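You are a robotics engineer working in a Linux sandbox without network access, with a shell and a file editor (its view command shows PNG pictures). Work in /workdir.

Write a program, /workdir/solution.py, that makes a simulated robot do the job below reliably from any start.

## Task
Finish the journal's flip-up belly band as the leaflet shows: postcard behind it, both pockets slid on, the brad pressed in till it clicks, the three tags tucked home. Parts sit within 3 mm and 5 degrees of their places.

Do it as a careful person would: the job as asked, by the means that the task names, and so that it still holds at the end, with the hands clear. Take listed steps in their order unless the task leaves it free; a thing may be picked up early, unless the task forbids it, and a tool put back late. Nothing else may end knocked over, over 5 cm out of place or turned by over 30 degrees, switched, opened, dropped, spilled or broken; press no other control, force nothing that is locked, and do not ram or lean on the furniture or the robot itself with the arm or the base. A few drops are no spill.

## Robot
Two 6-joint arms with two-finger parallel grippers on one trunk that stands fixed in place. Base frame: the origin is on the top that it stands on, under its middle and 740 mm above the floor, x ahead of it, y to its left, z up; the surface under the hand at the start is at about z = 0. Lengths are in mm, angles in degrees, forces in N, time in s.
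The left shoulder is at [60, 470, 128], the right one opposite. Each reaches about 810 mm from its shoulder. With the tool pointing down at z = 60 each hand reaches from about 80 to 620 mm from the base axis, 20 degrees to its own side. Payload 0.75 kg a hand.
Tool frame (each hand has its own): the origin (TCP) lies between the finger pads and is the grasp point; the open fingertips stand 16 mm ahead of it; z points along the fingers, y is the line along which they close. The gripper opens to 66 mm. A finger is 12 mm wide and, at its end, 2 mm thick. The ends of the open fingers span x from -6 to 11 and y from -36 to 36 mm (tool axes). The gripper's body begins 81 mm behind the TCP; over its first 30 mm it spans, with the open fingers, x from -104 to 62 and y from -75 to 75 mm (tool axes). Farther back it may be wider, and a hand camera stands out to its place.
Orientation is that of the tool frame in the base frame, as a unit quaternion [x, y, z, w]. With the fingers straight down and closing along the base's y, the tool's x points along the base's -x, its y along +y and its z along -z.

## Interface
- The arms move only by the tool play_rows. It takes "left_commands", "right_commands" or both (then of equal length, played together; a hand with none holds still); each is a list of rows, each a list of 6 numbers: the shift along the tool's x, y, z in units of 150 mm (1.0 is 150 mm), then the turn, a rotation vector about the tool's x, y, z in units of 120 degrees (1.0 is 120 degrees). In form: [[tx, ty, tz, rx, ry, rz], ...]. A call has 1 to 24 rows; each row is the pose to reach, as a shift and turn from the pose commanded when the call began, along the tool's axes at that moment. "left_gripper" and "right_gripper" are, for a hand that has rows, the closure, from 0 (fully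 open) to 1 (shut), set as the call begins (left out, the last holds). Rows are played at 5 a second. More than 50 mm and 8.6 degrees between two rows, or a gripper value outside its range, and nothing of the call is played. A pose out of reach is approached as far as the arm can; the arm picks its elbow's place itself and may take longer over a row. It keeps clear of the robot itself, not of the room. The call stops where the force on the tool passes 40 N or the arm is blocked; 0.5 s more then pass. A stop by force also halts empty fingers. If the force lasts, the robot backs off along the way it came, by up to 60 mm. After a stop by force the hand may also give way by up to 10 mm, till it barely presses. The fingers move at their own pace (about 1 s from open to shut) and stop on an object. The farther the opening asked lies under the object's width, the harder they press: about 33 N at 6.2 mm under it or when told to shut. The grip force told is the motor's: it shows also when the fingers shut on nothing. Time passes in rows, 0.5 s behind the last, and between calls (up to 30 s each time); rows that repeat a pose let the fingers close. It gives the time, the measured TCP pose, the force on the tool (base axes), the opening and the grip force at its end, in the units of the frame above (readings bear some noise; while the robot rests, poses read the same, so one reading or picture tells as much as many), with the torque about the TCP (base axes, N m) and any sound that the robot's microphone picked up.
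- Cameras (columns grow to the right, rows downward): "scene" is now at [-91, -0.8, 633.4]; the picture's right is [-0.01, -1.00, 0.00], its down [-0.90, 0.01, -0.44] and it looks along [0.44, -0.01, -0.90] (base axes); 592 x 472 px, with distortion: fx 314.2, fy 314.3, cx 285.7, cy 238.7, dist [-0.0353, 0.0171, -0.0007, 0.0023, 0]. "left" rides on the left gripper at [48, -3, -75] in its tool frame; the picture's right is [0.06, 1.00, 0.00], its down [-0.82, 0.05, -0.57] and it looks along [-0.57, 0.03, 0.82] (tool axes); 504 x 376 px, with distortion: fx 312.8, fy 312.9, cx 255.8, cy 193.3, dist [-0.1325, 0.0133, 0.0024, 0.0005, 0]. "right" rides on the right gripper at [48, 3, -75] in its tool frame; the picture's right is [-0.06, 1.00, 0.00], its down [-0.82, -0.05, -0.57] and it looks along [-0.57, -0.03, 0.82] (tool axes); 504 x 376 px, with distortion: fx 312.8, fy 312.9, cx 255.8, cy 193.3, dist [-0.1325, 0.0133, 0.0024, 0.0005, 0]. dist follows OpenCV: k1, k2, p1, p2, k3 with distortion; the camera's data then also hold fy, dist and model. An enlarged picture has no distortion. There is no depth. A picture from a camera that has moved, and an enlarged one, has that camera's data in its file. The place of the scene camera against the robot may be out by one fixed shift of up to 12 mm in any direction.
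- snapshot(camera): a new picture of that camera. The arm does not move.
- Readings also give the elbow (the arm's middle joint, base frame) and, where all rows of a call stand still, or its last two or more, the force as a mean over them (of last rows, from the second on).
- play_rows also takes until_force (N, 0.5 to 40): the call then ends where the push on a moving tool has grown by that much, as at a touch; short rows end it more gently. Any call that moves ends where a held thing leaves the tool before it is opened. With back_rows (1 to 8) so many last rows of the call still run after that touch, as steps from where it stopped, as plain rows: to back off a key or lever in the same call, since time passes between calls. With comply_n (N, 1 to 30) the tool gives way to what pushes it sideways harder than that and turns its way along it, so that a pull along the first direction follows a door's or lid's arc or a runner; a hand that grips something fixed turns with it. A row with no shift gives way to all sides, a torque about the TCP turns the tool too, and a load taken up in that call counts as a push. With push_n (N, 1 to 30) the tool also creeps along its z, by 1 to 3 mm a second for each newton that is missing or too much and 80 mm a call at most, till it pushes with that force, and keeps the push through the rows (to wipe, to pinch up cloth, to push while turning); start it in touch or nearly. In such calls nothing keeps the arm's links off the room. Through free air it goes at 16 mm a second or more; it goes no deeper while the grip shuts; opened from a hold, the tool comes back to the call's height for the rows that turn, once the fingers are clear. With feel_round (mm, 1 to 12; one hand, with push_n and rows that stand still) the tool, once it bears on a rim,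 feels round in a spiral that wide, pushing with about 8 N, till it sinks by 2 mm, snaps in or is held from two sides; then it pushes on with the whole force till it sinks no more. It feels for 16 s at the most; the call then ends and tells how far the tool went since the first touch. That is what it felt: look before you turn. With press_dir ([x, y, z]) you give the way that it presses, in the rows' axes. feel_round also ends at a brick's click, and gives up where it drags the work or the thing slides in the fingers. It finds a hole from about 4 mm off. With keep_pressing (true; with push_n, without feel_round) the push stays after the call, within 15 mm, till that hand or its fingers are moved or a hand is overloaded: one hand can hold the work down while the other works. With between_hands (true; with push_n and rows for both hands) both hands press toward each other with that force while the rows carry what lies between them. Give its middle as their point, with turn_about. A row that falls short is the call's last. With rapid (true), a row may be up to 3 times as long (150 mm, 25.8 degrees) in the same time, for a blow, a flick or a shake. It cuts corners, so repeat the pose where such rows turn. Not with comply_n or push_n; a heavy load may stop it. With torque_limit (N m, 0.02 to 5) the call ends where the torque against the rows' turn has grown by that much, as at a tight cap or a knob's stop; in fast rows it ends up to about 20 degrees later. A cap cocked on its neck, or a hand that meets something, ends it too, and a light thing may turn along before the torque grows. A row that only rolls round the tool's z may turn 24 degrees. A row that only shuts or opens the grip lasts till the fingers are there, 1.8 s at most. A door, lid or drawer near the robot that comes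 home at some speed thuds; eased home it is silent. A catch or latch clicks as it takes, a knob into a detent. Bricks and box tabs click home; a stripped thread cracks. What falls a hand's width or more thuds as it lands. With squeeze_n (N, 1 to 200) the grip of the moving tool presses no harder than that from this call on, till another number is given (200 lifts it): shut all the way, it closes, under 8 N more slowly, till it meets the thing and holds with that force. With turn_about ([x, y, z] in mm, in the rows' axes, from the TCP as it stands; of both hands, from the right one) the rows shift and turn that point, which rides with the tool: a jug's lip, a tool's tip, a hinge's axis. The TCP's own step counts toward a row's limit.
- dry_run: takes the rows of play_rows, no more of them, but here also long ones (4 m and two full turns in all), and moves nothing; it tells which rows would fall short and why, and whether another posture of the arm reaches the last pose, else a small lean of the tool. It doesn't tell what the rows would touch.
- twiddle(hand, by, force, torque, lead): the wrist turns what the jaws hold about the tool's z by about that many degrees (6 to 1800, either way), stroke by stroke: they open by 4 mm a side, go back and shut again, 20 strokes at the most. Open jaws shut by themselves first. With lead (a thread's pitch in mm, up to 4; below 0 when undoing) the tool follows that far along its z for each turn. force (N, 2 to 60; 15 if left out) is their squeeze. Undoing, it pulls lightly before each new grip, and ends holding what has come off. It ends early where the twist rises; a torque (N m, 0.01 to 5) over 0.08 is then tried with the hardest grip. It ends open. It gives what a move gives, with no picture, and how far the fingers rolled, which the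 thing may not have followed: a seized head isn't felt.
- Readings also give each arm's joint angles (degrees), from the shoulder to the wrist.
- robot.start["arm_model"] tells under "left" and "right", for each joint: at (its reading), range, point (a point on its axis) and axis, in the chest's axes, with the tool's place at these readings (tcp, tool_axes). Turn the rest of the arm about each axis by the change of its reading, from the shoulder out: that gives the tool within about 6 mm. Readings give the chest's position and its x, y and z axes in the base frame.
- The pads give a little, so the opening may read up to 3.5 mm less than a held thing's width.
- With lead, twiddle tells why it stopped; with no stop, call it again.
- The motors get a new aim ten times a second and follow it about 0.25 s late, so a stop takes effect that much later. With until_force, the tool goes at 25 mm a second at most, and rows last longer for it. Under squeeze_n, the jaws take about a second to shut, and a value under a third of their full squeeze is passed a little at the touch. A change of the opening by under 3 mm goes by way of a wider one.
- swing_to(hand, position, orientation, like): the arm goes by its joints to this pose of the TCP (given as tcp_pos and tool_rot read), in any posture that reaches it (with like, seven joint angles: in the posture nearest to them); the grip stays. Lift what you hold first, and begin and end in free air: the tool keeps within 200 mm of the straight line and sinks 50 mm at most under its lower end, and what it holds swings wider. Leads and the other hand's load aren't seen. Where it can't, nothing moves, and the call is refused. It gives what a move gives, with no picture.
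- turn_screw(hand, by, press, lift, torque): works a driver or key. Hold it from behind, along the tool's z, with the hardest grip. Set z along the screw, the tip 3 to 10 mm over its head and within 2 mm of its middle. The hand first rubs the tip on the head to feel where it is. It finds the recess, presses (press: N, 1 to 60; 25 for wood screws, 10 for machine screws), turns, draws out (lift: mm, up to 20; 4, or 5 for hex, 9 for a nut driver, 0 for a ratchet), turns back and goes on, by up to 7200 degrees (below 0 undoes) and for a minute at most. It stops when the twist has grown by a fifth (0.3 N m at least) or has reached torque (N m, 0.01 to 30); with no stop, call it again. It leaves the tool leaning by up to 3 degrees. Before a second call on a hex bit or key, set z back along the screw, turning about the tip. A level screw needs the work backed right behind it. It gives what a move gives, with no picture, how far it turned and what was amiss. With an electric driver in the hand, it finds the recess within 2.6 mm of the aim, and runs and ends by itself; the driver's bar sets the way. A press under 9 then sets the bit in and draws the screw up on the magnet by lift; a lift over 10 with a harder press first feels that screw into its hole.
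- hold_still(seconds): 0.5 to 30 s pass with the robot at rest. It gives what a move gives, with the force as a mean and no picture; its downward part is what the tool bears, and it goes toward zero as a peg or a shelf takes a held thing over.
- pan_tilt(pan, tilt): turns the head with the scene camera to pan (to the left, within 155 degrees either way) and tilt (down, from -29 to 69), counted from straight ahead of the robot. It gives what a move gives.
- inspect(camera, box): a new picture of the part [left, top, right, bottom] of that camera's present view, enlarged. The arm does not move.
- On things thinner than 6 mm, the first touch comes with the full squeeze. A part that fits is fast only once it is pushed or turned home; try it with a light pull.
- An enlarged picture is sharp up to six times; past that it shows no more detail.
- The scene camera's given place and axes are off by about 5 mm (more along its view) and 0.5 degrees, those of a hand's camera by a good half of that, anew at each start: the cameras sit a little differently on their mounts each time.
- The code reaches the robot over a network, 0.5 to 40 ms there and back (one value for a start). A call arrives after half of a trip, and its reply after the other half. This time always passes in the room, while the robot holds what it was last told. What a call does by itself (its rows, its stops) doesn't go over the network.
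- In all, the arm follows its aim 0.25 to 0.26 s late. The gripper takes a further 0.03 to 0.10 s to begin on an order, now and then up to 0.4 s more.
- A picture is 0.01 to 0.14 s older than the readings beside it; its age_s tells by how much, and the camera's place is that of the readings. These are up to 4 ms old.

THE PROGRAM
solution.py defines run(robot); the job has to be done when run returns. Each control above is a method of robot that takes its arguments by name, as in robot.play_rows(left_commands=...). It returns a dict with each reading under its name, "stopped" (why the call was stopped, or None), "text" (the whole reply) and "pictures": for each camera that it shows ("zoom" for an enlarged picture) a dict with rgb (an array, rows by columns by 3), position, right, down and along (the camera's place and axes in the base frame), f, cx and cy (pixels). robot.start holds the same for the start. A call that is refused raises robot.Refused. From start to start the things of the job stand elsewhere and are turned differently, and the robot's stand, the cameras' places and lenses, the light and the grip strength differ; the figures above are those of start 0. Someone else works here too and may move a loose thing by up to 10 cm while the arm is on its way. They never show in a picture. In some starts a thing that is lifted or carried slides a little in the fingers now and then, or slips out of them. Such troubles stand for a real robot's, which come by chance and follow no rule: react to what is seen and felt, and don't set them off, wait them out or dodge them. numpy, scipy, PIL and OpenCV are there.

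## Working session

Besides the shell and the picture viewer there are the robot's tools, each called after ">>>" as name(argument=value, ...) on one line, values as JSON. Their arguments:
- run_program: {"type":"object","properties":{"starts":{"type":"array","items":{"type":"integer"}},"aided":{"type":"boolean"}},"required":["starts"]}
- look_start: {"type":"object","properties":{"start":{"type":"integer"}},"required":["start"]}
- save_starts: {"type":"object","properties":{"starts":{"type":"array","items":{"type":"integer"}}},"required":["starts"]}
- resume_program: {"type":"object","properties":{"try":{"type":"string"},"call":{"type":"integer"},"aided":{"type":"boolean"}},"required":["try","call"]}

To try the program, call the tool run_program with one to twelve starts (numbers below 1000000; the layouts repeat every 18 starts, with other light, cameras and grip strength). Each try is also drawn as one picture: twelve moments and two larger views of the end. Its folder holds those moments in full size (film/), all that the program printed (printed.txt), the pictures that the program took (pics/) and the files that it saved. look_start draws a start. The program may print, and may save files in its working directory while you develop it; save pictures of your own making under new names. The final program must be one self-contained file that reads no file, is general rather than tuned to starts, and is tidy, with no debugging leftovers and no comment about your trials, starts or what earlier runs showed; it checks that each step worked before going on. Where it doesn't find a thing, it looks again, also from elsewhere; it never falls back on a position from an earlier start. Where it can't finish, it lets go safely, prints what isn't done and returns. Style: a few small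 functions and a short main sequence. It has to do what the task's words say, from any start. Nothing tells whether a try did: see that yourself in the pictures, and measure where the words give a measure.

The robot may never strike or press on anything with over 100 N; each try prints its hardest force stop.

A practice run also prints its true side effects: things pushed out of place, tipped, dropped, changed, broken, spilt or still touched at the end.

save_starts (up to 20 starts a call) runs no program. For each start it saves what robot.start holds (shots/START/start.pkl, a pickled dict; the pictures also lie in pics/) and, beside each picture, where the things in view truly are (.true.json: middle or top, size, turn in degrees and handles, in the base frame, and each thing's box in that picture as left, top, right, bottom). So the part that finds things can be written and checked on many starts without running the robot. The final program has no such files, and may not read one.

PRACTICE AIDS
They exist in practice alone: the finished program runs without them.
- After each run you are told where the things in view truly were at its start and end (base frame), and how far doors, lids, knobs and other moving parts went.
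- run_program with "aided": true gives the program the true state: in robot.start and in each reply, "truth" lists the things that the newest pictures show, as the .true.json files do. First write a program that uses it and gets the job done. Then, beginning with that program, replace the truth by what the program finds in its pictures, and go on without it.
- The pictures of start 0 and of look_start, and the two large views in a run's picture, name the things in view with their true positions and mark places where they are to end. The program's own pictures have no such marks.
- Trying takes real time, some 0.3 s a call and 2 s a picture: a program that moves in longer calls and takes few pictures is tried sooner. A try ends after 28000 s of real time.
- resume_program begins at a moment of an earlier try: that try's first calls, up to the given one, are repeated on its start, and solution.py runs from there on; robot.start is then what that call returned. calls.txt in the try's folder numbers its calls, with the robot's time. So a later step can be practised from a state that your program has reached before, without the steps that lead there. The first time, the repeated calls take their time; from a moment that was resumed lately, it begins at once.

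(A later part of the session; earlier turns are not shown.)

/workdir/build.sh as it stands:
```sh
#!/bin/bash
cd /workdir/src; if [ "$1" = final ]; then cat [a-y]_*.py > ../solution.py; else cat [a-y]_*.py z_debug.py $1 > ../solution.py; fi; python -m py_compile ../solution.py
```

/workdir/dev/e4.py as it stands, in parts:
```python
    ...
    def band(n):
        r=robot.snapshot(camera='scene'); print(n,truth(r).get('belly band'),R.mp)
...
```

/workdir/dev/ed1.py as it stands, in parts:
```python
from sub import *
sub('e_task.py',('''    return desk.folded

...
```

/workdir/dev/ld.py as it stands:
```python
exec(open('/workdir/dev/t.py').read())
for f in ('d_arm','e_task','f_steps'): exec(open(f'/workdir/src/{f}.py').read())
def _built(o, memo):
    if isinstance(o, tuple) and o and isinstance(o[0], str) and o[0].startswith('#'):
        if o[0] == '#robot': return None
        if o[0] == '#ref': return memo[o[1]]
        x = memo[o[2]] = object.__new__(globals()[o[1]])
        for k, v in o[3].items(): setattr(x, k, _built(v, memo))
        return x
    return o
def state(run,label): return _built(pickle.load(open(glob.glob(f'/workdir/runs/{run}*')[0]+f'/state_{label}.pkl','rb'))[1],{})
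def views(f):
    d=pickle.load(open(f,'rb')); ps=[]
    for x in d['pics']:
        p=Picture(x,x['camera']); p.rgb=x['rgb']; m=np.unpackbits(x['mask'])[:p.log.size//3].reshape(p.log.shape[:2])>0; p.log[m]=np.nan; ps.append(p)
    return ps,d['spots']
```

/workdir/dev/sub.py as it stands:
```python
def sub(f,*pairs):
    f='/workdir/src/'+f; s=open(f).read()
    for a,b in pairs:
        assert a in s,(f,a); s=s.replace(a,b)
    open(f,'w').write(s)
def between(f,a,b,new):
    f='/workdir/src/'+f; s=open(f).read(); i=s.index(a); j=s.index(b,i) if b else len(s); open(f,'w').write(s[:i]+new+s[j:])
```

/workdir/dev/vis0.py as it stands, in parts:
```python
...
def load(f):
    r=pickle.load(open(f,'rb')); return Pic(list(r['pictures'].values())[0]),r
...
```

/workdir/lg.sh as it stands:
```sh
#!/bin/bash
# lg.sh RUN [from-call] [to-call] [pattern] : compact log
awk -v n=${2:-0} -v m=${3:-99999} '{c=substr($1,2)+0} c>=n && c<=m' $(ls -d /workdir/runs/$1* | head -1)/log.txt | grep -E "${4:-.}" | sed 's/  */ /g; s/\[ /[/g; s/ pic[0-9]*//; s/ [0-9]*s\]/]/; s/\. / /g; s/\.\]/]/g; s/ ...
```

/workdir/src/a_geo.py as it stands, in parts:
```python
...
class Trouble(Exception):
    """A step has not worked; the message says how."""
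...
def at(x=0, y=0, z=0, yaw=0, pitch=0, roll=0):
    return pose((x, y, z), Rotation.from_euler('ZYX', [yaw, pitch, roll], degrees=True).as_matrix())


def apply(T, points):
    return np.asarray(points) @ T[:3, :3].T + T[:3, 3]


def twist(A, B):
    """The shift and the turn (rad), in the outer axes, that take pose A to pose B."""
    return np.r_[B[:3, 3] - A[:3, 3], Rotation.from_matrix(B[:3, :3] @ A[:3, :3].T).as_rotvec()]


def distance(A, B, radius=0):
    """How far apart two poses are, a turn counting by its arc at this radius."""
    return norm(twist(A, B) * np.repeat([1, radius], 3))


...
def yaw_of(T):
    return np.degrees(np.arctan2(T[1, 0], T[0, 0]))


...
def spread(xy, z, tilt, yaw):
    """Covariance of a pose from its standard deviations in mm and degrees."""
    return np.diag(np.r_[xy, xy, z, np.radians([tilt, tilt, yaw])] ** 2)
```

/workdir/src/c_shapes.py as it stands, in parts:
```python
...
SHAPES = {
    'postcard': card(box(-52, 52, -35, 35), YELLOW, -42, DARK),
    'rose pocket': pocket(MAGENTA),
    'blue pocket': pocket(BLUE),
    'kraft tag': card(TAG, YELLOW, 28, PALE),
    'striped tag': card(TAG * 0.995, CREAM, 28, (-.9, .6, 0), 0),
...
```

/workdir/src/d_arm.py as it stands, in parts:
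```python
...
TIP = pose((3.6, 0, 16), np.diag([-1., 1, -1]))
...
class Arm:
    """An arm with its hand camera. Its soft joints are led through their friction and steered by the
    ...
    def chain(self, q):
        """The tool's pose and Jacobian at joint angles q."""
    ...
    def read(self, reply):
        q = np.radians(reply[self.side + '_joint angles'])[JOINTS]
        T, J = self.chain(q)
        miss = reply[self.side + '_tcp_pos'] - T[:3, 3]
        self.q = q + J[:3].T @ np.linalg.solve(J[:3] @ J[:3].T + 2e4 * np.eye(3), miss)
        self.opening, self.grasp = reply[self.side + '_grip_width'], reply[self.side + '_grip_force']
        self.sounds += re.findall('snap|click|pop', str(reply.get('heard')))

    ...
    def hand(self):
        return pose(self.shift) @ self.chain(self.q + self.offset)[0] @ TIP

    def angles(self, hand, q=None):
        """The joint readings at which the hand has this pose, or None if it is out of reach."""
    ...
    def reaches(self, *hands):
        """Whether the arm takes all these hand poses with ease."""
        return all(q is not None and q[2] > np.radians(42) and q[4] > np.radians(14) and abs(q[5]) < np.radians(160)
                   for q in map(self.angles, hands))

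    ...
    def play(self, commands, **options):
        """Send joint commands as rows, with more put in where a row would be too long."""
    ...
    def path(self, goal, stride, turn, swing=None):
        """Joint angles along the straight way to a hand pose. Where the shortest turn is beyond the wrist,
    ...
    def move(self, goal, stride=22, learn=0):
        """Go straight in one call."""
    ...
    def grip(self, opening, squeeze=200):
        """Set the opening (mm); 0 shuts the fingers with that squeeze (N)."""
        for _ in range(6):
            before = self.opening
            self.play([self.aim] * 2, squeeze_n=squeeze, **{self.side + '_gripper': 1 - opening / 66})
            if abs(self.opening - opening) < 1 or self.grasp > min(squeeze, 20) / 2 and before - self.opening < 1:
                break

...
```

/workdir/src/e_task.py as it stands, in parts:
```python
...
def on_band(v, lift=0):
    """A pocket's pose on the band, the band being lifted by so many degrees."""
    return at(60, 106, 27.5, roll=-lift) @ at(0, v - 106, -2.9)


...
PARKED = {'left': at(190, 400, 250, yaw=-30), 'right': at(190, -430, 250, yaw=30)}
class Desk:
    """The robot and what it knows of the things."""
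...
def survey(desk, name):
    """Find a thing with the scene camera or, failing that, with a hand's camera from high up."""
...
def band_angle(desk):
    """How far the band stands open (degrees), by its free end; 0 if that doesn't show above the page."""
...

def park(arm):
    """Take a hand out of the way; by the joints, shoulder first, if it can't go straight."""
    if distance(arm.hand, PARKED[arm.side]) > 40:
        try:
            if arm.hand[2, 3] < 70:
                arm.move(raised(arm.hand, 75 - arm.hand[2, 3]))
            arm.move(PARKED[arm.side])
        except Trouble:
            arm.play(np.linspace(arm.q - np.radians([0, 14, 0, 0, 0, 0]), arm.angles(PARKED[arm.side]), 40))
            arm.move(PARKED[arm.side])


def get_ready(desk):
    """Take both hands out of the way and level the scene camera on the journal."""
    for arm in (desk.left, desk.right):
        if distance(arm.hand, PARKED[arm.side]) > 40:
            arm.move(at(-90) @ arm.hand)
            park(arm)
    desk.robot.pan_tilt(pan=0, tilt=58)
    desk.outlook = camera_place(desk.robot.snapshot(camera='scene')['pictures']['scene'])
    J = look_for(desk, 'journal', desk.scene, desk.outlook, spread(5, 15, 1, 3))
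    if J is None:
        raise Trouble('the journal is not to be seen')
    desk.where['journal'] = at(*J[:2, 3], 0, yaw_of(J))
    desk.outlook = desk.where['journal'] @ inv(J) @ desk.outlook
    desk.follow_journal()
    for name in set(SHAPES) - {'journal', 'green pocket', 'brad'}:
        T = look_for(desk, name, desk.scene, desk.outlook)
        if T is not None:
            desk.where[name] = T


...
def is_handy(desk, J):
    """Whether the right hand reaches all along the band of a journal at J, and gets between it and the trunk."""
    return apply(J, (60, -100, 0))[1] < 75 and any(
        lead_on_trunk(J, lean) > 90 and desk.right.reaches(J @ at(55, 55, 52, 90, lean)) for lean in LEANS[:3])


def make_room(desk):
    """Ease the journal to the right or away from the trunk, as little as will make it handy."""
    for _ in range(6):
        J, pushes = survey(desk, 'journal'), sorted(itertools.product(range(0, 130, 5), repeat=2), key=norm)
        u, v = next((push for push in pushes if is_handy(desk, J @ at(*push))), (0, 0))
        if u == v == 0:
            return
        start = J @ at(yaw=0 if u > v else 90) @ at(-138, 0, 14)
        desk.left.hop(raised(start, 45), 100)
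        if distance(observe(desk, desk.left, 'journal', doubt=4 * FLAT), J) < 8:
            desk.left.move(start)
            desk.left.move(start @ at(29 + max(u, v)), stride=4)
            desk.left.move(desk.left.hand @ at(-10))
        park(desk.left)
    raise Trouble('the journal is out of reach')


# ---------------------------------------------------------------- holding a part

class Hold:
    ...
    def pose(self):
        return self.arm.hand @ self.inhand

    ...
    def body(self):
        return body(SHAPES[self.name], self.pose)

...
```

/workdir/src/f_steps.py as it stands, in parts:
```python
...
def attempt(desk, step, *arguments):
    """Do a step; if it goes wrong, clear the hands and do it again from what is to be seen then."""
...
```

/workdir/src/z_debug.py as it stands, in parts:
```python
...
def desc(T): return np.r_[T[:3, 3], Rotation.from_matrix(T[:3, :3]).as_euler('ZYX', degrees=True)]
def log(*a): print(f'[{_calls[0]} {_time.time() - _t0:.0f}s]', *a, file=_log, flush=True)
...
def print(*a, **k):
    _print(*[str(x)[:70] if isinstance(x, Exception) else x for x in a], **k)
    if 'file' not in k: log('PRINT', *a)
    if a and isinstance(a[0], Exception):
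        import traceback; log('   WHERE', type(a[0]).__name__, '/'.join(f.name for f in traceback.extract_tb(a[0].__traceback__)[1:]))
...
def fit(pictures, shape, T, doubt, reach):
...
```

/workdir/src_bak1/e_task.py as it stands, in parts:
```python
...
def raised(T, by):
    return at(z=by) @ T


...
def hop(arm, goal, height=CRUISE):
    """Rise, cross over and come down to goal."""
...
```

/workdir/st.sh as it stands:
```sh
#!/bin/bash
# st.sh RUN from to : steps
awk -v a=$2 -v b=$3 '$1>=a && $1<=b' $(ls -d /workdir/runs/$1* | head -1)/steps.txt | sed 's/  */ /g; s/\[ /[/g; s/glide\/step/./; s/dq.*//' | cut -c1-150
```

```bash
cd /workdir; ./st.sh 058_start176 0 47; ./lg.sh 058_start176 0 47 'true|ANGLE|CHECK'; ls runs/058_start176/film runs/058_start176/pics | head -40
```

```text
1 l get_ready/move at [255.6 59.5 233.4 -0.2 0.2 0.7] w 66.1 g 0 F [2.8 -6.8 3.2]
2 l park/move at [189.2 400.3 249. -30.1 0. -0.3] w 66.1 g 0 F [1.9 -1.6 2.3]
3 r get_ready/move at [214.1 -283.7 293.1 -0.3 -0. -0.2] w 66.1 g 0 F [2. 1.3 2. ]
4 r park/move at [189.6 -429.9 249.5 30.1 -0.3 0.1] w 66.1 g 0 F [1.8 1.3 3.3]
23 l calibrate/move at [162.3 175.2 149.1 -56.9 0.1 0.3] w 66.1 g 0 F [-0.8 3.6 -1.1]
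24 l . at [162.4 174.8 149.4 -57. 0. 0.3] w 66.1 g 0 F [-2.2 2.9 -1.1] err [-0.7 0.8 -0.6] 
28 l calibrate/move at [207.7 195.7 110. -102. -14.9 0.1] w 66.1 g 0 F [0. -0.4 1.8]
29 l . at [208.5 194.7 109.8 -102.3 -15.1 0.2] w 66.1 g 0 F [-0.7 0.4 -0.1] err [0. -0.3 -0.2] 
31 l calibrate/move at [133.2 180.8 89.4 -11.8 -0.2 0.1] w 66.1 g 0 F [-1. 3.9 -0.2]
32 l . at [133.6 180.7 89.8 -11.7 -0.2 0.1] w 66.1 g 0 F [-0.7 3.2 -1.4] err [-0.3 0.5 -0.2] 
34 l park/move at [188.1 400.1 249.1 -29.9 -0.3 -0.6] w 66.1 g 0 F [0.9 -0.4 -1.6]
39 l hop/move at [228.8 146.4 75.4 -12.1 0.3 0. ] w 66.1 g 0 F [-1.3 3.6 0.5]
40 l hop/move at [228.1 146.1 32.4 -11.9 0. 0. ] w 66.1 g 0 F [0.5 -0.2 1.3]
41 l _run/move at [228.4 145.4 22.6 -11.9 -0. -0.1] w 65.8 g 0 F [-0.2 3.2 16. ]
42 l _run/move at [254. 136.9 22.6 -12. -0. -0.1] w 65.7 g 0 F [-7.3 5.8 6.9]
43 l park/move at [254.5 136.9 75.2 -11.9 -0.2 -0.1] w 65.8 g 0 F [0. -0.9 -3.6]
44 l park/move at [187.9 399.9 248. -30. -0.2 -0.5] w 65.8 g 0 F [0. -2.2 -2.4]
[22] CHECKPOINT get_ready
[36] CHECKPOINT left
[45] true open journal [223.0, 93.0, 14.0] -103.0 0 [0.0, 28.0]
[45] true belly band [276.0, 20.0, 126.0] 70.0
[47] ANGLE 68.5 true 70.0 10377000000000000000000000000000000000000000
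runs/058_start176/film:
00_0s.png
01_11s.png
02_24s.png
03_35s.png
04_51s.png
05_61s.png
06_77s.png
07_88s.png
08_108s.png
09_120s.png
10_146s.png
11_147s.png

runs/058_start176/pics:
000_left.json
000_left.png
000_right.json
000_right.png
000_scene.json
000_scene.png
008_scene.json
008_scene.png
009_zoom.json
009_zoom.png
010_zoom.json
010_zoom.png
011_zoom.json
011_zoom.png
012_zoom.json
012_zoom.png
013_zoom.json
013_zoom.png
014_zoom.json
014_zoom.png
015_zoom.json
015_zoom.png
016_zoom.json
016_zoom.png
017_zoom.json
```

View /workdir/runs/058_start176/film.png

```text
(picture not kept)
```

```bash
cd /workdir/dev; python - <<'E'
from sub import *
sub('e_task.py',("""            arm.move(at(-90) @ arm.hand)
""","""            arm.move(raised(arm.hand, max(275 - arm.hand[2, 3], 0)))  # over the standing band
            arm.move(at(-90) @ arm.hand)
"""))
E
cd ..; cat > src/x5.py <<'E'
def _run(robot):
    desk = Desk(robot)
    attempt(desk, get_ready); band_angle(desk)
    arm = desk.left
    arm.move(at(150, 250, 150, -40))
    start = inv(arm.chain(arm.aim)[0]); shown = 0
    for label, R in dict(A=at(), B=at(yaw=-90, pitch=-35), C=at(roll=-25), D=at(yaw=-90, pitch=-50), E=at(yaw=-45, pitch=-40), F=at(roll=-45), G=at(yaw=-120, pitch=-40)).items():
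        out = []
        for x in (15, 40, 65):
            for y in (50, 70, 90, 110, 130):
                goal = at(x, y, 12) @ R
                rows = [twist(np.eye(4), start @ T @ inv(TIP)) / np.repeat([150, np.radians(120)], 3) for T in (raised(goal, 45), goal, at(40) @ goal)]
                r = robot.dry_run(left_commands=np.array(rows).tolist())
                t = r['text'].split('time:')[0]
                if shown < 3 and (x, y) in ((15, 50), (65, 130)): shown += 1; log('TEXT', t[:500])
                out.append(('x' if 'short' in t.replace('No row falls short', '') or 'not reach' in t else '.') + ('' if arm.reaches(goal) else '?'))
            out.append('|')
        log('DRY', label, ' '.join(out))
E
./build.sh x5.py
```

```text
(no output)
```

>>> run_program(starts=[176], aided=true)

```text
start 176: the program ran to its end; ended at 22 s after 128 calls; force stops 0; side effects: none; picture: runs/059_start176/film.png
truly, at the start (base frame, mm): open journal middle [219.0, 95.0, 14.0], turned -102.0 degrees; fern postcard middle [182.0, -162.0, 20.0], turned -90.0 degrees; rose pocket middle [344.0, -132.0, 20.0], turned -90.0 degrees; blue pocket middle [264.0, -132.0, 20.0], turned -90.0 degrees; kraft button tag middle [358.0, -237.0, 20.0], turned -90.0 degrees; striped button tag middle [300.0, -237.0, 20.0], turned -90.0 degrees; dotted button tag middle [242.0, -237.0, 20.0], turned -90.0 degrees; brass brad middle [163.0, -238.0, 19.0], turned -17.0 degrees; belly band middle [320.0, 12.0, 132.0], turned to 97.0 degrees (shut 0.0, open 150.0); belly band leaflet middle [503.0, 237.0, 133.0], turned -92.0 degrees; ephemera board middle [264.0, -192.0, 10.0], turned -90.0 degrees
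truly, at the end (base frame, mm): open journal middle [219.0, 95.0, 14.0], turned -102.0 degrees; fern postcard middle [182.0, -162.0, 20.0], turned -90.0 degrees; rose pocket middle [344.0, -132.0, 20.0], turned -90.0 degrees; blue pocket middle [264.0, -132.0, 20.0], turned -90.0 degrees; kraft button tag middle [358.0, -237.0, 20.0], turned -90.0 degrees; striped button tag middle [300.0, -237.0, 20.0], turned -90.0 degrees; dotted button tag middle [242.0, -237.0, 20.0], turned -90.0 degrees; brass brad middle [163.0, -238.0, 19.0], turned -17.0 degrees; belly band middle [318.0, 12.0, 132.0], turned to 95.6 degrees (shut 0.0, open 150.0); belly band leaflet middle [503.0, 237.0, 133.0], turned -92.0 degrees; ephemera board middle [264.0, -192.0, 10.0], turned -90.0 degrees; pink toddler t-shirt middle [288.0, 556.0, 23.0]
truly, parts that move: belly band turns from 0 (shut) to 150 (open) degrees: 97 at the start, 95.6 to 97 on the way, 95.6 at the end
the left hand cannot reach [346.  58. 275.]
END fern -; rose -; blue -; brass -; kraft -; striped -; dotted - calls 127
```

```bash
cd /workdir; ./lg.sh 059_start176 1 999 'DRY|ANGLE'; grep TEXT runs/059_start176/log.txt | cut -c1-600; cat > dev/st0.py <<'E'
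exec(open('/workdir/dev/ld.py').read())
import json,types
for n in sorted(map(int,os.listdir('/workdir/shots'))) if 'os' in globals() else sorted(map(int,__import__('os').listdir('/workdir/shots'))):
    st=pickle.load(open(f'/workdir/shots/{n}/start.pkl','rb')); r=types.SimpleNamespace(start=st)
    tr=[json.load(open(f)) for f in glob.glob(f'/workdir/shots/{n}/**/*scene*.true.json',recursive=True)][0]
    tr=tr if isinstance(tr,list) else tr.get('things',tr)
    J=[t for t in tr if t['name']=='open journal'][0]; J=at(*J['centre'][:2],0,J['yaw'])
    out=[]
    for side in ('left','right'):
        a=Arm(r,side,[]); h=a.hand; ok=[]
        for step in (at(0,-60*a.sign),at(-90),at(-20,-70*a.sign), at(z=20)):
            try: a.path(step@h,22,5); ok.append('.')
            except Trouble: ok.append('x')
        try: a.path(PARKED[side],22,5); ok.append('P')
        except Trouble: ok.append('x')
        out.append(f"{h[:3,3].round()} {yaw_of(h):.0f} {''.join(ok)}")
    print(n,*out,'tip',apply(J@on_band(0,97)@inv(on_band(0)),(60,-112,28)).round())
E
python dev/st0.py
```

```text
[21] ANGLE 95.5 true 95.6 11111111010111122335571000000000000000000000
[37] DRY A x x x   | x x x   |      |
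[52] DRY B x? .? .? .? .? | x? .? .? x? x? | x? .? .? .? x? |
[67] DRY C x x    | x x    |      |
[82] DRY D x? .? .? .? .? | x? x? x? x? x? | x? x? x? x? x? |
[97] DRY E x x    | x x    | x x    |
[112] DRY F x? x? x? x? x? | x? x? x? x? x? | x? x? x? x? x? |
[127] DRY G x     |      |      |
[23 37s] TEXT left hand would fall short: row 1, 2, 3 (row 1: the arm would meet the robot's body; short by 29.0 mm and 5.0 degrees; no clear posture reaches the last pose from here)
[37 41s] TEXT every row is in reach
[38 41s] TEXT left hand would fall short: row 2, 3 (row 2: the arm would meet the robot's body; short by 35.0 mm and 0.0 degrees; no clear posture reaches the last pose from here; it does with the tool turned by [0.0, 24.0, -18.0] degrees about the base axes)
0 [343.  75. 225.] -0 ....P [ 300. -288.  323.] 0 ....P tip [399.   2. 244.]
1 [347.  48. 200.] -0 ....P [ 302. -285.  271.] 0 ....P tip [377.   3. 244.]
2 [286.   5. 199.] -0 ...xP [ 300. -327.  235.] -0 ....P tip [325. -17. 244.]
3 [348.  46. 199.] -0 ....P [ 280. -213.  280.] 0 ....P tip [412.  32. 244.]
4 [349.  34. 199.] -0 ...xP [ 282. -306.  294.] -0 ....P tip [378.  19. 244.]
5 [285.  22. 200.] -0 ....P [ 352. -333.  260.] 0 ....P tip [342.   2. 244.]
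6 [286.  18. 200.] -0 ....P [ 305. -282.  231.] 0 ....P tip [367.  -8. 244.]
7 [286.   9. 199.] -0 ....P [ 310. -353.  261.] 0 ....P tip [350.  -0. 244.]
8 [287.   4. 199.] 0 ...xP [ 292. -296.  308.] 0 ....P tip [392. 106. 244.]
9 [285.  26. 199.] -0 ....P [ 303. -285.  298.] 0 ....P tip [362. -18. 244.]
10 [285.  29. 199.] -0 ....P [ 310. -277.  290.] 0 ....P tip [340.  -1. 244.]
11 [287.  -3. 199.] -0 ...xP [ 321. -264.  282.] 0 ....P tip [372.   8. 244.]
12 [285.  36. 243.] -0 ...xP [ 340. -310.  242.] 0 ....P tip [414.   9. 244.]
13 [346.  55. 199.] -0 ....P [ 334. -347.  274.] 0 ....P tip [361.  54. 244.]
14 [286.  22. 200.] 0 ....P [ 435. -413.  224.] 0 ....P tip [337.   9. 244.]
15 [344.  72. 200.] -0 ....P [ 331. -315.  270.] 0 ....P tip [420.  60. 244.]
16 [347.  54. 199.] -0 ....P [ 418. -411.  249.] 0 ....P tip [336. -18. 244.]
17 [349.  40. 200.] -0 ...xP [ 387. -381.  241.] 0 ....P tip [412.  30. 244.]
21 [344.  71. 200.] -0 ....P [ 304. -284.  283.] 0 ....P tip [412.  32. 244.]
25 [286.  12. 199.] -0 ....P [ 276. -217.  289.] 0 ....P tip [350.  -0. 244.]
27 [285.  34. 226.] -0 ....P [ 394. -382.  244.] 0 ....P tip [362. -18. 244.]
28 [286.   2. 199.] -0 ...xP [ 298. -290.  293.] 0 ....P tip [340.  -1. 244.]
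32 [407.  81. 199.] -0 ...xP [ 292. -296.  269.] 0 ....P tip [337.   9. 244.]
34 [346.  55. 199.] -0 ....P [ 312. -276.  296.] 0 ....P tip [336. -18. 244.]
43 [286.  13. 199.] -0 ....P [ 300. -287.  324.] 0 ....P tip [350.  -0. 244.]
52 [284.  37. 199.] -0 ....P [ 327. -296.  310.] 0 ....P tip [336. -18. 244.]
61 [286.  20. 199.] -0 ....P [ 299. -337.  233.] 0 ....P tip [350.  -0. 244.]
70 [284.  36. 199.] 0 ....P [ 334. -343.  231.] 0 ....P tip [336. -18. 244.]
```

```bash
cd /workdir; grep DRY runs/059_start176/log.txt; python - <<'E'
exec(open('/workdir/dev/ld.py').read())
desk=state('054_start152','right'); a=desk.left
print(np.degrees(a.range).round())
for yaw,pitch in (-90,-35),(-90,-25),(-107,-30),(-61,-30),(-120,-40),(-90,-20):
    print(yaw,pitch,[None if q is None else np.degrees(q)[[2,3,4,5]].round().tolist() for q in (a.angles(at(x,y,12,yaw,pitch)) for x,y in((20,70),(40,100),(110,70),(130,130)))])
E
```

```text
[37 41s] DRY A x x x . . | x x x . . | . . . . . |
[52 44s] DRY B x? .? .? .? .? | x? .? .? x? x? | x? .? .? .? x? |
[67 48s] DRY C x x . . . | x x . . . | . . . . . |
[82 52s] DRY D x? .? .? .? .? | x? x? x? x? x? | x? x? x? x? x? |
[97 56s] DRY E x x . . . | x x . . . | x x . . . |
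[112 60s] DRY F x? x? x? x? x? | x? x? x? x? x? | x? x? x? x? x? |
[127 64s] DRY G x . . . . | . . . . . | . . . . . |
[[-175.  175.]
 [-104.   70.]
 [   2.  178.]
 [-175.  175.]
 [-105.  126.]
 [-175.  175.]]
-90 -35 [[133.0, -37.0, 8.0, 48.0], [139.0, -36.0, 5.0, 45.0], [133.0, 44.0, 8.0, -47.0], [144.0, 72.0, 10.0, -80.0]]
-90 -25 [[125.0, -6.0, 22.0, 17.0], [132.0, -3.0, 20.0, 11.0], [125.0, 12.0, 22.0, -15.0], [136.0, 21.0, 20.0, -28.0]]
-107 -30 [[129.0, 29.0, 16.0, -37.0], [135.0, 38.0, 16.0, -48.0], [127.0, 43.0, 24.0, -64.0], [137.0, 51.0, 25.0, -78.0]]
-61 -30 [[124.0, -41.0, 31.0, 82.0], [131.0, -44.0, 28.0, 84.0], [127.0, -37.0, 23.0, 65.0], [139.0, -41.0, 18.0, 66.0]]
-120 -40 [[133.0, 83.0, 22.0, -106.0], [139.0, 85.0, 25.0, -112.0], [129.0, 72.0, 33.0, -109.0], [138.0, 73.0, 37.0, -118.0]]
-90 -20 [[121.0, -2.0, 30.0, 13.0], [128.0, -1.0, 27.0, 9.0], [121.0, 8.0, 30.0, -11.0], [132.0, 13.0, 27.0, -20.0]]
```

```bash
cd /workdir/dev; python - <<'E'
from sub import *
sub('e_task.py',("""        if distance(arm.hand, PARKED[arm.side]) > 40:
            arm.move(raised(arm.hand, max(275 - arm.hand[2, 3], 0)))  # over the standing band
            arm.move(at(-90) @ arm.hand)
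            park(arm)
""","""        swing_away(arm)
"""))
between('e_task.py','def park(arm):','def get_ready','''def swing_away(arm):
    """Take a hand out of the way by the joints, shoulder first, so that it rises over the standing band."""
    arm.play(np.linspace(arm.q - np.radians([0, 12, 0, 0, 0, 0]), arm.angles(PARKED[arm.side]), 24))
    arm.move(PARKED[arm.side])


def park(arm):
    """Take a hand out of the way, straight if it can."""
    if distance(arm.hand, PARKED[arm.side]) > 40:
        try:
            if arm.hand[2, 3] < 70:
                arm.move(raised(arm.hand, 75 - arm.hand[2, 3]))
            arm.move(PARKED[arm.side])
        except Trouble:
            swing_away(arm)


''')
between('e_task.py','def make_room(desk):','# ---------------------------------------------------------------- holding a part','''def push_journal(desk, heading, way):
    """Push the journal by the middle of an edge with the left hand's shut fingers, leaning away from the trunk."""
    arm, J = desk.left, desk.where['journal']
    start, end = (at(*apply(J @ at(yaw=heading), (x, 0, 12)), -118, -33) for x in (-140, way - 122))
    arm.grip(0)
    arm.hop(raised(start, 30), 100)
    picture = desk.scene.picture(desk.outlook, body(SHAPES['journal'], J), 10)
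    if fit([picture], SHAPES['journal'], J, spread(1, 0.1, 0.1, 0.5), 2)[1] > 0.25:  # it is still there
        arm.move(start)
        arm.move(end, stride=4)
        arm.move(pose((start - end)[:3, 3] / 5) @ arm.hand)
    park(arm)
    arm.grip(66)


def make_room(desk):
    """Ease the journal to the right or away from the trunk, as little as will make it handy."""
    for _ in range(6):
        J, pushes = survey(desk, 'journal'), sorted(itertools.product(range(0, 130, 5), repeat=2), key=norm)
        u, v = next((push for push in pushes if is_handy(desk, J @ at(*push))), (0, 0))
        if u == v == 0:
            return
        push_journal(desk, 0 if u > v else 90, max(u, v) + 6)
    raise Trouble('the journal is out of reach')


''')
E
cd ..; cat > src/x5.py <<'E'
def _run(robot):
    desk = Desk(robot)
    attempt(desk, get_ready); band_angle(desk); attempt(desk, calibrate, desk.left)
    arm = desk.left
    for h, way in (90, 10), (0, 10), (90, 40), (0, 30):
        J = survey(desk, 'journal'); push_journal(desk, h, way)
        log('PUSH', h, way, 'got', desc(inv(J) @ survey(desk, 'journal')).round(1)[[0, 1, 3]], band_angle(desk))
    if J[0, 3] > 280: return
    arm.move(at(150, 250, 150, -40))
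    start = inv(arm.chain(arm.aim)[0])
    for label, R in dict(A=at(yaw=-118, pitch=-33), B=at(yaw=-118, pitch=-40), C=at(yaw=-125, pitch=-36)).items():
        out = []
        for x in (5, 25, 45, 65):
            for y in (20, 40, 60, 80):
                goal = at(x, y, 12) @ R
                rows = [twist(np.eye(4), start @ T @ inv(TIP)) / np.repeat([150, np.radians(120)], 3) for T in (raised(goal, 88), goal, at(40) @ goal)]
                t = robot.dry_run(left_commands=np.array(rows).tolist())['text']
                out.append(('o' if 'every row' in t else 'x') + ('' if arm.reaches(goal) else '?'))
            out.append('|')
        log('DRY', label, ' '.join(out))
E
./build.sh x5.py
```

```text
(no output)
```

>>> run_program(starts=[176,170,182,193], aided=true)

```text
start 176: the program ran to its end; ended at 137 s after 149 calls; force stops 0; side effects: none; picture: runs/060_start176/film.png
truly, at the start (base frame, mm): open journal middle [219.0, 95.0, 14.0], turned -102.0 degrees; fern postcard middle [182.0, -162.0, 20.0], turned -90.0 degrees; rose pocket middle [344.0, -132.0, 20.0], turned -90.0 degrees; blue pocket middle [264.0, -132.0, 20.0], turned -90.0 degrees; kraft button tag middle [358.0, -237.0, 20.0], turned -90.0 degrees; striped button tag middle [300.0, -237.0, 20.0], turned -90.0 degrees; dotted button tag middle [242.0, -237.0, 20.0], turned -90.0 degrees; brass brad middle [163.0, -238.0, 19.0], turned -17.0 degrees; belly band middle [320.0, 12.0, 132.0], turned to 97.0 degrees (shut 0.0, open 150.0); belly band leaflet middle [503.0, 237.0, 133.0], turned -92.0 degrees; ephemera board middle [264.0, -192.0, 10.0], turned -90.0 degrees
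truly, at the end (base frame, mm): open journal middle [259.0, 47.0, 14.0], turned -100.0 degrees; fern postcard middle [182.0, -165.0, 20.0], turned -91.0 degrees; rose pocket middle [345.0, -139.0, 20.0], turned -91.0 degrees; blue pocket middle [265.0, -137.0, 20.0], turned -91.0 degrees; kraft button tag middle [356.0, -245.0, 20.0], turned -91.0 degrees; striped button tag middle [298.0, -243.0, 20.0], turned -91.0 degrees; dotted button tag middle [240.0, -242.0, 20.0], turned -91.0 degrees; brass brad middle [161.0, -241.0, 19.0], turned -19.0 degrees; belly band leaflet middle [503.0, 237.0, 133.0], turned -92.0 degrees; ephemera board middle [263.0, -197.0, 10.0], turned -91.0 degrees; pink toddler t-shirt middle [288.0, 556.0, 23.0]; belly band middle [440.0, -47.0, 80.0], turned to 150.0 degrees (shut 0.0, open 150.0)
truly, parts that move: belly band turns from 0 (shut) to 150 (open) degrees: 97 at the start, 97 to 150 on the way, 150 at the end
END fern -; rose -; blue -; brass -; kraft -; striped -; dotted - calls 148

start 170: the program ran to its end; ended at 132 s after 100 calls; force stops 0; side effects: none; picture: runs/060_start170/film.png
truly, at the start (base frame, mm): open journal middle [247.0, 94.0, 14.0], turned -61.0 degrees; fern postcard middle [181.0, -182.0, 20.0], turned -88.0 degrees; rose pocket middle [341.0, -146.0, 20.0], turned -88.0 degrees; blue pocket middle [262.0, -149.0, 20.0], turned -88.0 degrees; kraft button tag middle [359.0, -250.0, 20.0], turned -88.0 degrees; striped button tag middle [301.0, -253.0, 20.0], turned -88.0 degrees; dotted button tag middle [243.0, -255.0, 20.0], turned -88.0 degrees; brass brad middle [173.0, -282.0, 20.0], turned -88.0 degrees; belly band middle [378.0, 98.0, 132.0],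 turned to 97.0 degrees (shut 0.0, open 150.0); ephemera board middle [264.0, -209.0, 10.0], turned -88.0 degrees; belly band leaflet middle [525.0, 260.0, 133.0], turned -90.0 degrees
truly, at the end (base frame, mm): open journal middle [304.0, 81.0, 14.0], turned -64.0 degrees; fern postcard middle [181.0, -182.0, 20.0], turned -88.0 degrees; rose pocket middle [341.0, -146.0, 20.0], turned -88.0 degrees; blue pocket middle [262.0, -149.0, 20.0], turned -88.0 degrees; kraft button tag middle [359.0, -250.0, 20.0], turned -88.0 degrees; striped button tag middle [301.0, -253.0, 20.0], turned -88.0 degrees; dotted button tag middle [243.0, -255.0, 20.0], turned -88.0 degrees; brass brad middle [173.0, -282.0, 20.0], turned -88.0 degrees; pink toddler t-shirt middle [288.0, 556.0, 23.0]; ephemera board middle [264.0, -209.0, 10.0], turned -88.0 degrees; belly band leaflet middle [535.0, 265.0, 133.0], turned -87.0 degrees; belly band middle [450.0, 87.0, 128.0], turned to 106.1 degrees (shut 0.0, open 150.0)
truly, parts that move: belly band turns from 0 (shut) to 150 (open) degrees: 97 at the start, 97 to 106.1 on the way, 106.1 at the end
END fern -; rose -; blue -; brass -; kraft -; striped -; dotted - calls 99

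start 182: the program ran to its end; ended at 136 s after 152 calls; force stops 0; side effects: none; picture: runs/060_start182/film.png
truly, at the start (base frame, mm): open journal middle [214.0, 77.0, 14.0], turned -106.0 degrees; fern postcard middle [168.0, -175.0, 20.0], turned -90.0 degrees; rose pocket middle [330.0, -145.0, 20.0], turned -90.0 degrees; blue pocket middle [250.0, -145.0, 20.0], turned -90.0 degrees; kraft button tag middle [344.0, -250.0, 20.0], turned -90.0 degrees; striped button tag middle [286.0, -250.0, 20.0], turned -90.0 degrees; dotted button tag middle [228.0, -250.0, 20.0], turned -90.0 degrees; brass brad middle [157.0, -275.0, 20.0], turned -90.0 degrees; belly band middle [309.0, -14.0, 132.0], turned to 97.0 degrees (shut 0.0, open 150.0); ephemera board middle [250.0, -205.0, 10.0], turned -90.0 degrees; belly band leaflet middle [522.0, 237.0, 133.0], turned -88.0 degrees
truly, at the end (base frame, mm): open journal middle [239.0, 30.0, 14.0], turned -102.0 degrees; fern postcard middle [168.0, -182.0, 20.0], turned -93.0 degrees; rose pocket middle [331.0, -160.0, 20.0], turned -93.0 degrees; blue pocket middle [252.0, -156.0, 20.0], turned -93.0 degrees; kraft button tag middle [340.0, -266.0, 20.0], turned -93.0 degrees; striped button tag middle [282.0, -263.0, 20.0], turned -93.0 degrees; dotted button tag middle [225.0, -260.0, 20.0], turned -93.0 degrees; brass brad middle [152.0, -281.0, 20.0], turned -93.0 degrees; ephemera board middle [249.0, -216.0, 10.0], turned -93.0 degrees; pink toddler t-shirt middle [288.0, 555.0, 23.0]; belly band leaflet middle [522.0, 237.0, 133.0], turned -88.0 degrees; belly band middle [365.0, -60.0, 126.0], turned to 110.8 degrees (shut 0.0, open 150.0)
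truly, parts that move: belly band turns from 0 (shut) to 150 (open) degrees: 97 at the start, 97 to 110.8 on the way, 110.8 at the end
END fern -; rose -; blue -; brass -; kraft -; striped -; dotted - calls 151

start 193: the program ran to its end; ended at 136 s after 152 calls; force stops 0; side effects: none; picture: runs/060_start193/film.png
truly, at the start (base frame, mm): open journal middle [227.0, 89.0, 14.0], turned -85.0 degrees; fern postcard middle [169.0, -157.0, 20.0], turned -95.0 degrees; rose pocket middle [333.0, -140.0, 20.0], turned -95.0 degrees; blue pocket middle [253.0, -133.0, 20.0], turned -95.0 degrees; kraft button tag middle [338.0, -246.0, 20.0], turned -95.0 degrees; striped button tag middle [281.0, -241.0, 20.0], turned -95.0 degrees; dotted button tag middle [223.0, -236.0, 20.0], turned -95.0 degrees; brass brad middle [150.0, -255.0, 20.0], turned -95.0 degrees; belly band middle [359.0, 40.0, 130.0], turned to 102.6 degrees (shut 0.0, open 150.0); belly band leaflet middle [514.0, 176.0, 133.0], turned -94.0 degrees; ephemera board middle [248.0, -193.0, 10.0], turned -95.0 degrees
truly, at the end (base frame, mm): open journal middle [277.0, 56.0, 14.0], turned -85.0 degrees; fern postcard middle [169.0, -157.0, 20.0], turned -95.0 degrees; rose pocket middle [333.0, -140.0, 20.0], turned -95.0 degrees; blue pocket middle [253.0, -133.0, 20.0], turned -95.0 degrees; kraft button tag middle [338.0, -246.0, 20.0], turned -95.0 degrees; striped button tag middle [281.0, -241.0, 20.0], turned -95.0 degrees; dotted button tag middle [223.0, -236.0, 20.0], turned -95.0 degrees; brass brad middle [150.0, -255.0, 20.0], turned -95.0 degrees; ephemera board middle [248.0, -193.0, 10.0], turned -95.0 degrees; pink toddler t-shirt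 middle [288.0, 556.0, 23.0]; belly band leaflet middle [514.0, 176.0, 133.0], turned -94.0 degrees; belly band middle [450.0, 12.0, 111.0], turned to 127.3 degrees (shut 0.0, open 150.0)
truly, parts that move: belly band turns from 0 (shut) to 150 (open) degrees: 102.6 at the start, 102.6 to 127.3 on the way, 127.3 at the end
END fern -; rose -; blue -; brass -; kraft -; striped -; dotted - calls 151
```

```bash
cd /workdir; for s in 176 170 182 193; do echo == $s; ./lg.sh 060_start$s 1 999 'PUSH|DRY|PRINT the|push_journal' ; done; ./st.sh 060_start176 0 12;  ./st.sh 060_start176 36 70; ./st.sh 060_start193 0 8
```

```text
== 176
[45] fit18 push_journal sup 0.73 at [219.2 100.7 -0.2 -101.9 0 -0 ] d [0 -0.1 -0.1 0 0 0 ]
[54] PUSH 90 10 got [0.9 10.1 0.1] 100.0
[60] fit21 push_journal sup 0.91 at [228.9 97.8 -0.2 -101.8 0 -0 ] d [0 0 -0.1 0 0 0 ]
[69] PUSH 0 10 got [8.4 0 0.1] 101.5
[75] fit24 push_journal sup 0.73 at [227.2 89.6 -0.2 -101.8 0 0 ] d [-0 -0 -0 -0 0 0]
[84] PUSH 90 40 got [3.6 39.4 -0.2] 109.0
[90] fit27 push_journal sup 0.91 at [265.1 78.1 -0.2 -102 -0 -0 ] d [-0 -0.1 -0.1 -0 0 0 ]
[99] PUSH 0 30 got [25.9 -0.3 1.7] 0
[116] DRY A x x x o | x x o o | x x o o | x o o o |
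[132] DRY B x x x o | x x o o | x x o o | x o o o |
[148] DRY C x x x o | x x o o | x o o o | x o o o |
== 170
[45] fit18 push_journal sup 0.54 at [249.5 96.3 -0.1 -61.5 0 0.1] d [-0.1 -0 -0.1 0 -0.1 0 ]
[54] PUSH 90 10 got [0 9.3 -0.4] 100.0
[60] fit21 push_journal sup 0.92 at [257.8 100.8 -0.1 -61.8 0 -0 ] d [0.1 0 -0 -0 0 0 ]
[69] PUSH 0 10 got [7.3 -0.1 0.1] 100.0
[75] fit24 push_journal sup 0.54 at [261.1 94.3 -0 -61.7 0 0 ] d [0.1 -0 -0.1 0 -0 0 ]
[84] PUSH 90 40 got [4.5 36.1 -2.3] 100.0
[90] fit27 push_journal sup 0.92 at [294.9 107.5 -0.1 -64 -0.1 -0.1] d [-0 0 -0.1 -0 0 0 ]
[99] PUSH 0 30 got [26.9 0 0.3] 106.0
== 182
[48] fit18 push_journal sup 0.74 at [205.6 80.1 0 -106.5 -0 -0 ] d [-0.1 -0.1 -0.1 -0 -0 0 ]
[57] PUSH 90 10 got [1.4 4.7 0.2] 100.0
[63] fit21 push_journal sup 0.94 at [209.8 77.5 -0 -106.3 -0 -0 ] d [-0 -0 -0 -0 0 -0]
[72] PUSH 0 10 got [7.3 0 0.1] 103.0
[78] fit24 push_journal sup 0.74 at [207.8 70.4 0 -106.2 -0 -0 ] d [-0 -0 -0.1 0 0 0 ]
[87] PUSH 90 40 got [2.8 33.2 0.2] 106.0
[93] fit27 push_journal sup 0.92 at [238.9 58.4 0 -106 -0 -0 ] d [0.1 -0 -0.1 0 0 0 ]
[102] PUSH 0 30 got [26.3 -0.7 3.4] 112.0
[119] DRY A x x x o | x x o o | x x o o | x o o o |
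[135] DRY B x x x o | x x o o | x x o o | x o o o |
[151] DRY C x x x o | x x o o | x o o o | x o o o |
== 193
[48] fit19 push_journal sup 0.58 at [222.1 93.5 -0.1 -85.1 -0 -0 ] d [-0 -0 -0.1 -0 0 -0 ]
[57] PUSH 90 10 got [0.9 9.2 -0.1] 103.0
[63] fit22 push_journal sup 0.90 at [231.4 93.3 -0.1 -85.2 -0 -0.1] d [0.1 0 -0.1 -0 0.1 0 ]
[72] PUSH 0 10 got [7.6 0.1 0.2] 103.0
[78] fit25 push_journal sup 0.55 at [232.2 85.7 -0.1 -85 -0 -0 ] d [0 -0 -0.1 -0 0 -0 ]
[87] PUSH 90 40 got [1.9 37.8 0 ] 112.0
[93] fit33 push_journal sup 0.88 at [269.9 87 -0.1 -85 -0 -0.1] d [0 -0.1 0 0 0.1 0 ]
[102] PUSH 0 30 got [27.1 0.1 0.4] 125.5
[119] DRY A x x x o | x x o o | x x o o | x o o o |
[135] DRY B x x x o | x x o o | x x o o | x o o o |
[151] DRY C x x x o | x x o o | x o o o | x o o o |
2 l get_ready/swing_away at [190. 398.8 249.8 -29.9 0.3 -0.5] w 66.1 g 0 F [1.6 -1.5 1.7]
3 l swing_away/move at [188.4 400.6 248.8 -29.8 -0.1 -0.3] w 66.1 g 0 F [2.2 -0.3 2.9]
5 r get_ready/swing_away at [191.1 -429.5 250.2 29.9 -0.2 0.3] w 66.1 g 0 F [1.6 1.1 3.2]
6 r swing_away/move at [189.8 -430.2 249.6 29.9 -0.3 0.3] w 66.1 g 0 F [2.4 0.7 2.5]
37 l park/move at [189. 400.2 249.1 -29.8 -0.3 -0.5] w 66.1 g 0 F [-0.3 -1. -1.9]
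42 l push_journal/grip at [188.7 400.4 249.7 -29.9 -0.4 -0.4] w 0.0 g 17 F [1.2 -1.6 -0.6]
43 l hop/move at [82. 131.6 97.7 -117.8 -32.5 -0.1] w 0.0 g 17 F [-1.1 3.8 -0.2]
44 l hop/move at [81.9 130.1 41. -118.5 -32.9 0.2] w 0.0 g 17 F [-0.6 -0.2 1.9]
46 l push_journal/move at [82.8 129.2 12.1 -117.9 -32.9 0.1] w 0.0 g 17 F [0.3 -0.8 2.1]
47 l push_journal/move at [105.2 123.3 13.8 -118.2 -33.3 -0. ] w 0.0 g 18 F [-5.2 6.4 5.9]
48 l push_journal/move at [99.8 124.5 13.8 -118.1 -33.3 -0. ] w 0.0 g 18 F [2.7 -3.7 -2.3]
49 l park/move at [100.6 125.6 73.5 -118. -33.1 0.3] w 0.0 g 18 F [0.3 -0.6 -3.4]
50 l park/move at [188.4 400.4 247.9 -29.8 -0.1 -0.9] w 0.0 g 17 F [-2.2 0.1 -2.7]
51 l push_journal/grip at [189.4 400.8 248.6 -29.8 0.2 -0.5] w 65.6 g 0 F [-1.5 1.2 -1.7]
57 l push_journal/grip at [189.5 400.7 249. -29.9 0.1 -0.5] w 0.0 g 20 F [-1.6 0.9 -2.2]
58 l hop/move at [255.3 234.4 100. -118.3 -33.4 -0.1] w 0.0 g 20 F [-2.1 1.4 0.1]
59 l hop/move at [255.5 233.3 42.4 -118.2 -33.7 0.1] w 0.0 g 20 F [0. -0.2 1.5]
61 l push_journal/move at [256.2 233.4 12.9 -118.2 -33.6 -0.1] w 0.0 g 19 F [0.1 -0.2 1.9]
62 l push_journal/move at [252.4 209. 11.8 -117.7 -33.1 -0.2] w 0.0 g 20 F [-1.4 4.5 1.5]
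63 l push_journal/move at [253.1 213.7 12.2 -117.4 -33.2 -0.6] w 0.0 g 20 F [2.5 -1.4 -2.6]
64 l park/move at [252.8 213.5 74.4 -117.4 -33.5 -0.4] w 0.0 g 19 F [0.3 -0.1 -2.2]
65 l park/move at [188.9 400.3 249.4 -30.1 -0.4 -0.5] w 0.0 g 20 F [0.2 -1. -2.1]
66 l push_journal/grip at [188.9 400.9 250.5 -29.9 -0.4 -0.5] w 65.6 g 0 F [0.1 0.7 -1.2]
2 l get_ready/swing_away at [190.4 400.7 251.1 -29.9 -0.3 -0.5] w 66.0 g 0 F [1.3 -2. 2.5]
3 l swing_away/move at [189.6 401.4 248.8 -30. 0.1 -0.5] w 66.0 g 0 F [-0.4 -0.1 2.3]
5 r get_ready/swing_away at [193.1 -429.3 249. 29.9 -0.3 0.2] w 65.9 g 0 F [2.4 0.3 1.5]
6 r swing_away/move at [191.2 -430.4 249.9 29.9 -0.4 0.2] w 65.9 g 0 F [2. 0.8 0.9]
```

```bash
cd /workdir; ls; ls runs | tail -20; wc src/*.py; cat build.sh
```

```text
__pycache__
build.sh
dev
lg.sh
multi.sh
pics
resume.sh
runs
shots
solution.py
src
src_bak1
src_bak2
src_bak3
src_bak4
src_bak5
src_bak6
src_bak7
st.sh
start0
surv
056_start174
056_start177
057_start180
057_start182
057_start184
057_start187
057_start188
057_start191
057_start194
057_start195
057_start196
057_start197
058_start163
058_start170
058_start176
059_start176
060_start170
060_start176
060_start182
060_start193
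   72   251  1884 src/a_geo.py
  215  1654 11311 src/b_vis.py
  111   712  5040 src/c_shapes.py
  175  1158  9441 src/d_arm.py
  496  3173 24380 src/e_task.py
  366  2121 16706 src/f_steps.py
    4    16   151 src/x1.py
    2    14   102 src/x2.py
    4    23   147 src/x3.py
   17    58   563 src/x4.py
   20   134  1129 src/x5.py
  157  1165  9692 src/z_debug.py
 1639 10479 80546 total
#!/bin/bash
cd /workdir/src; if [ "$1" = final ]; then cat [a-y]_*.py > ../solution.py; else cat [a-y]_*.py z_debug.py $1 > ../solution.py; fi; python -m py_compile ../solution.py
```

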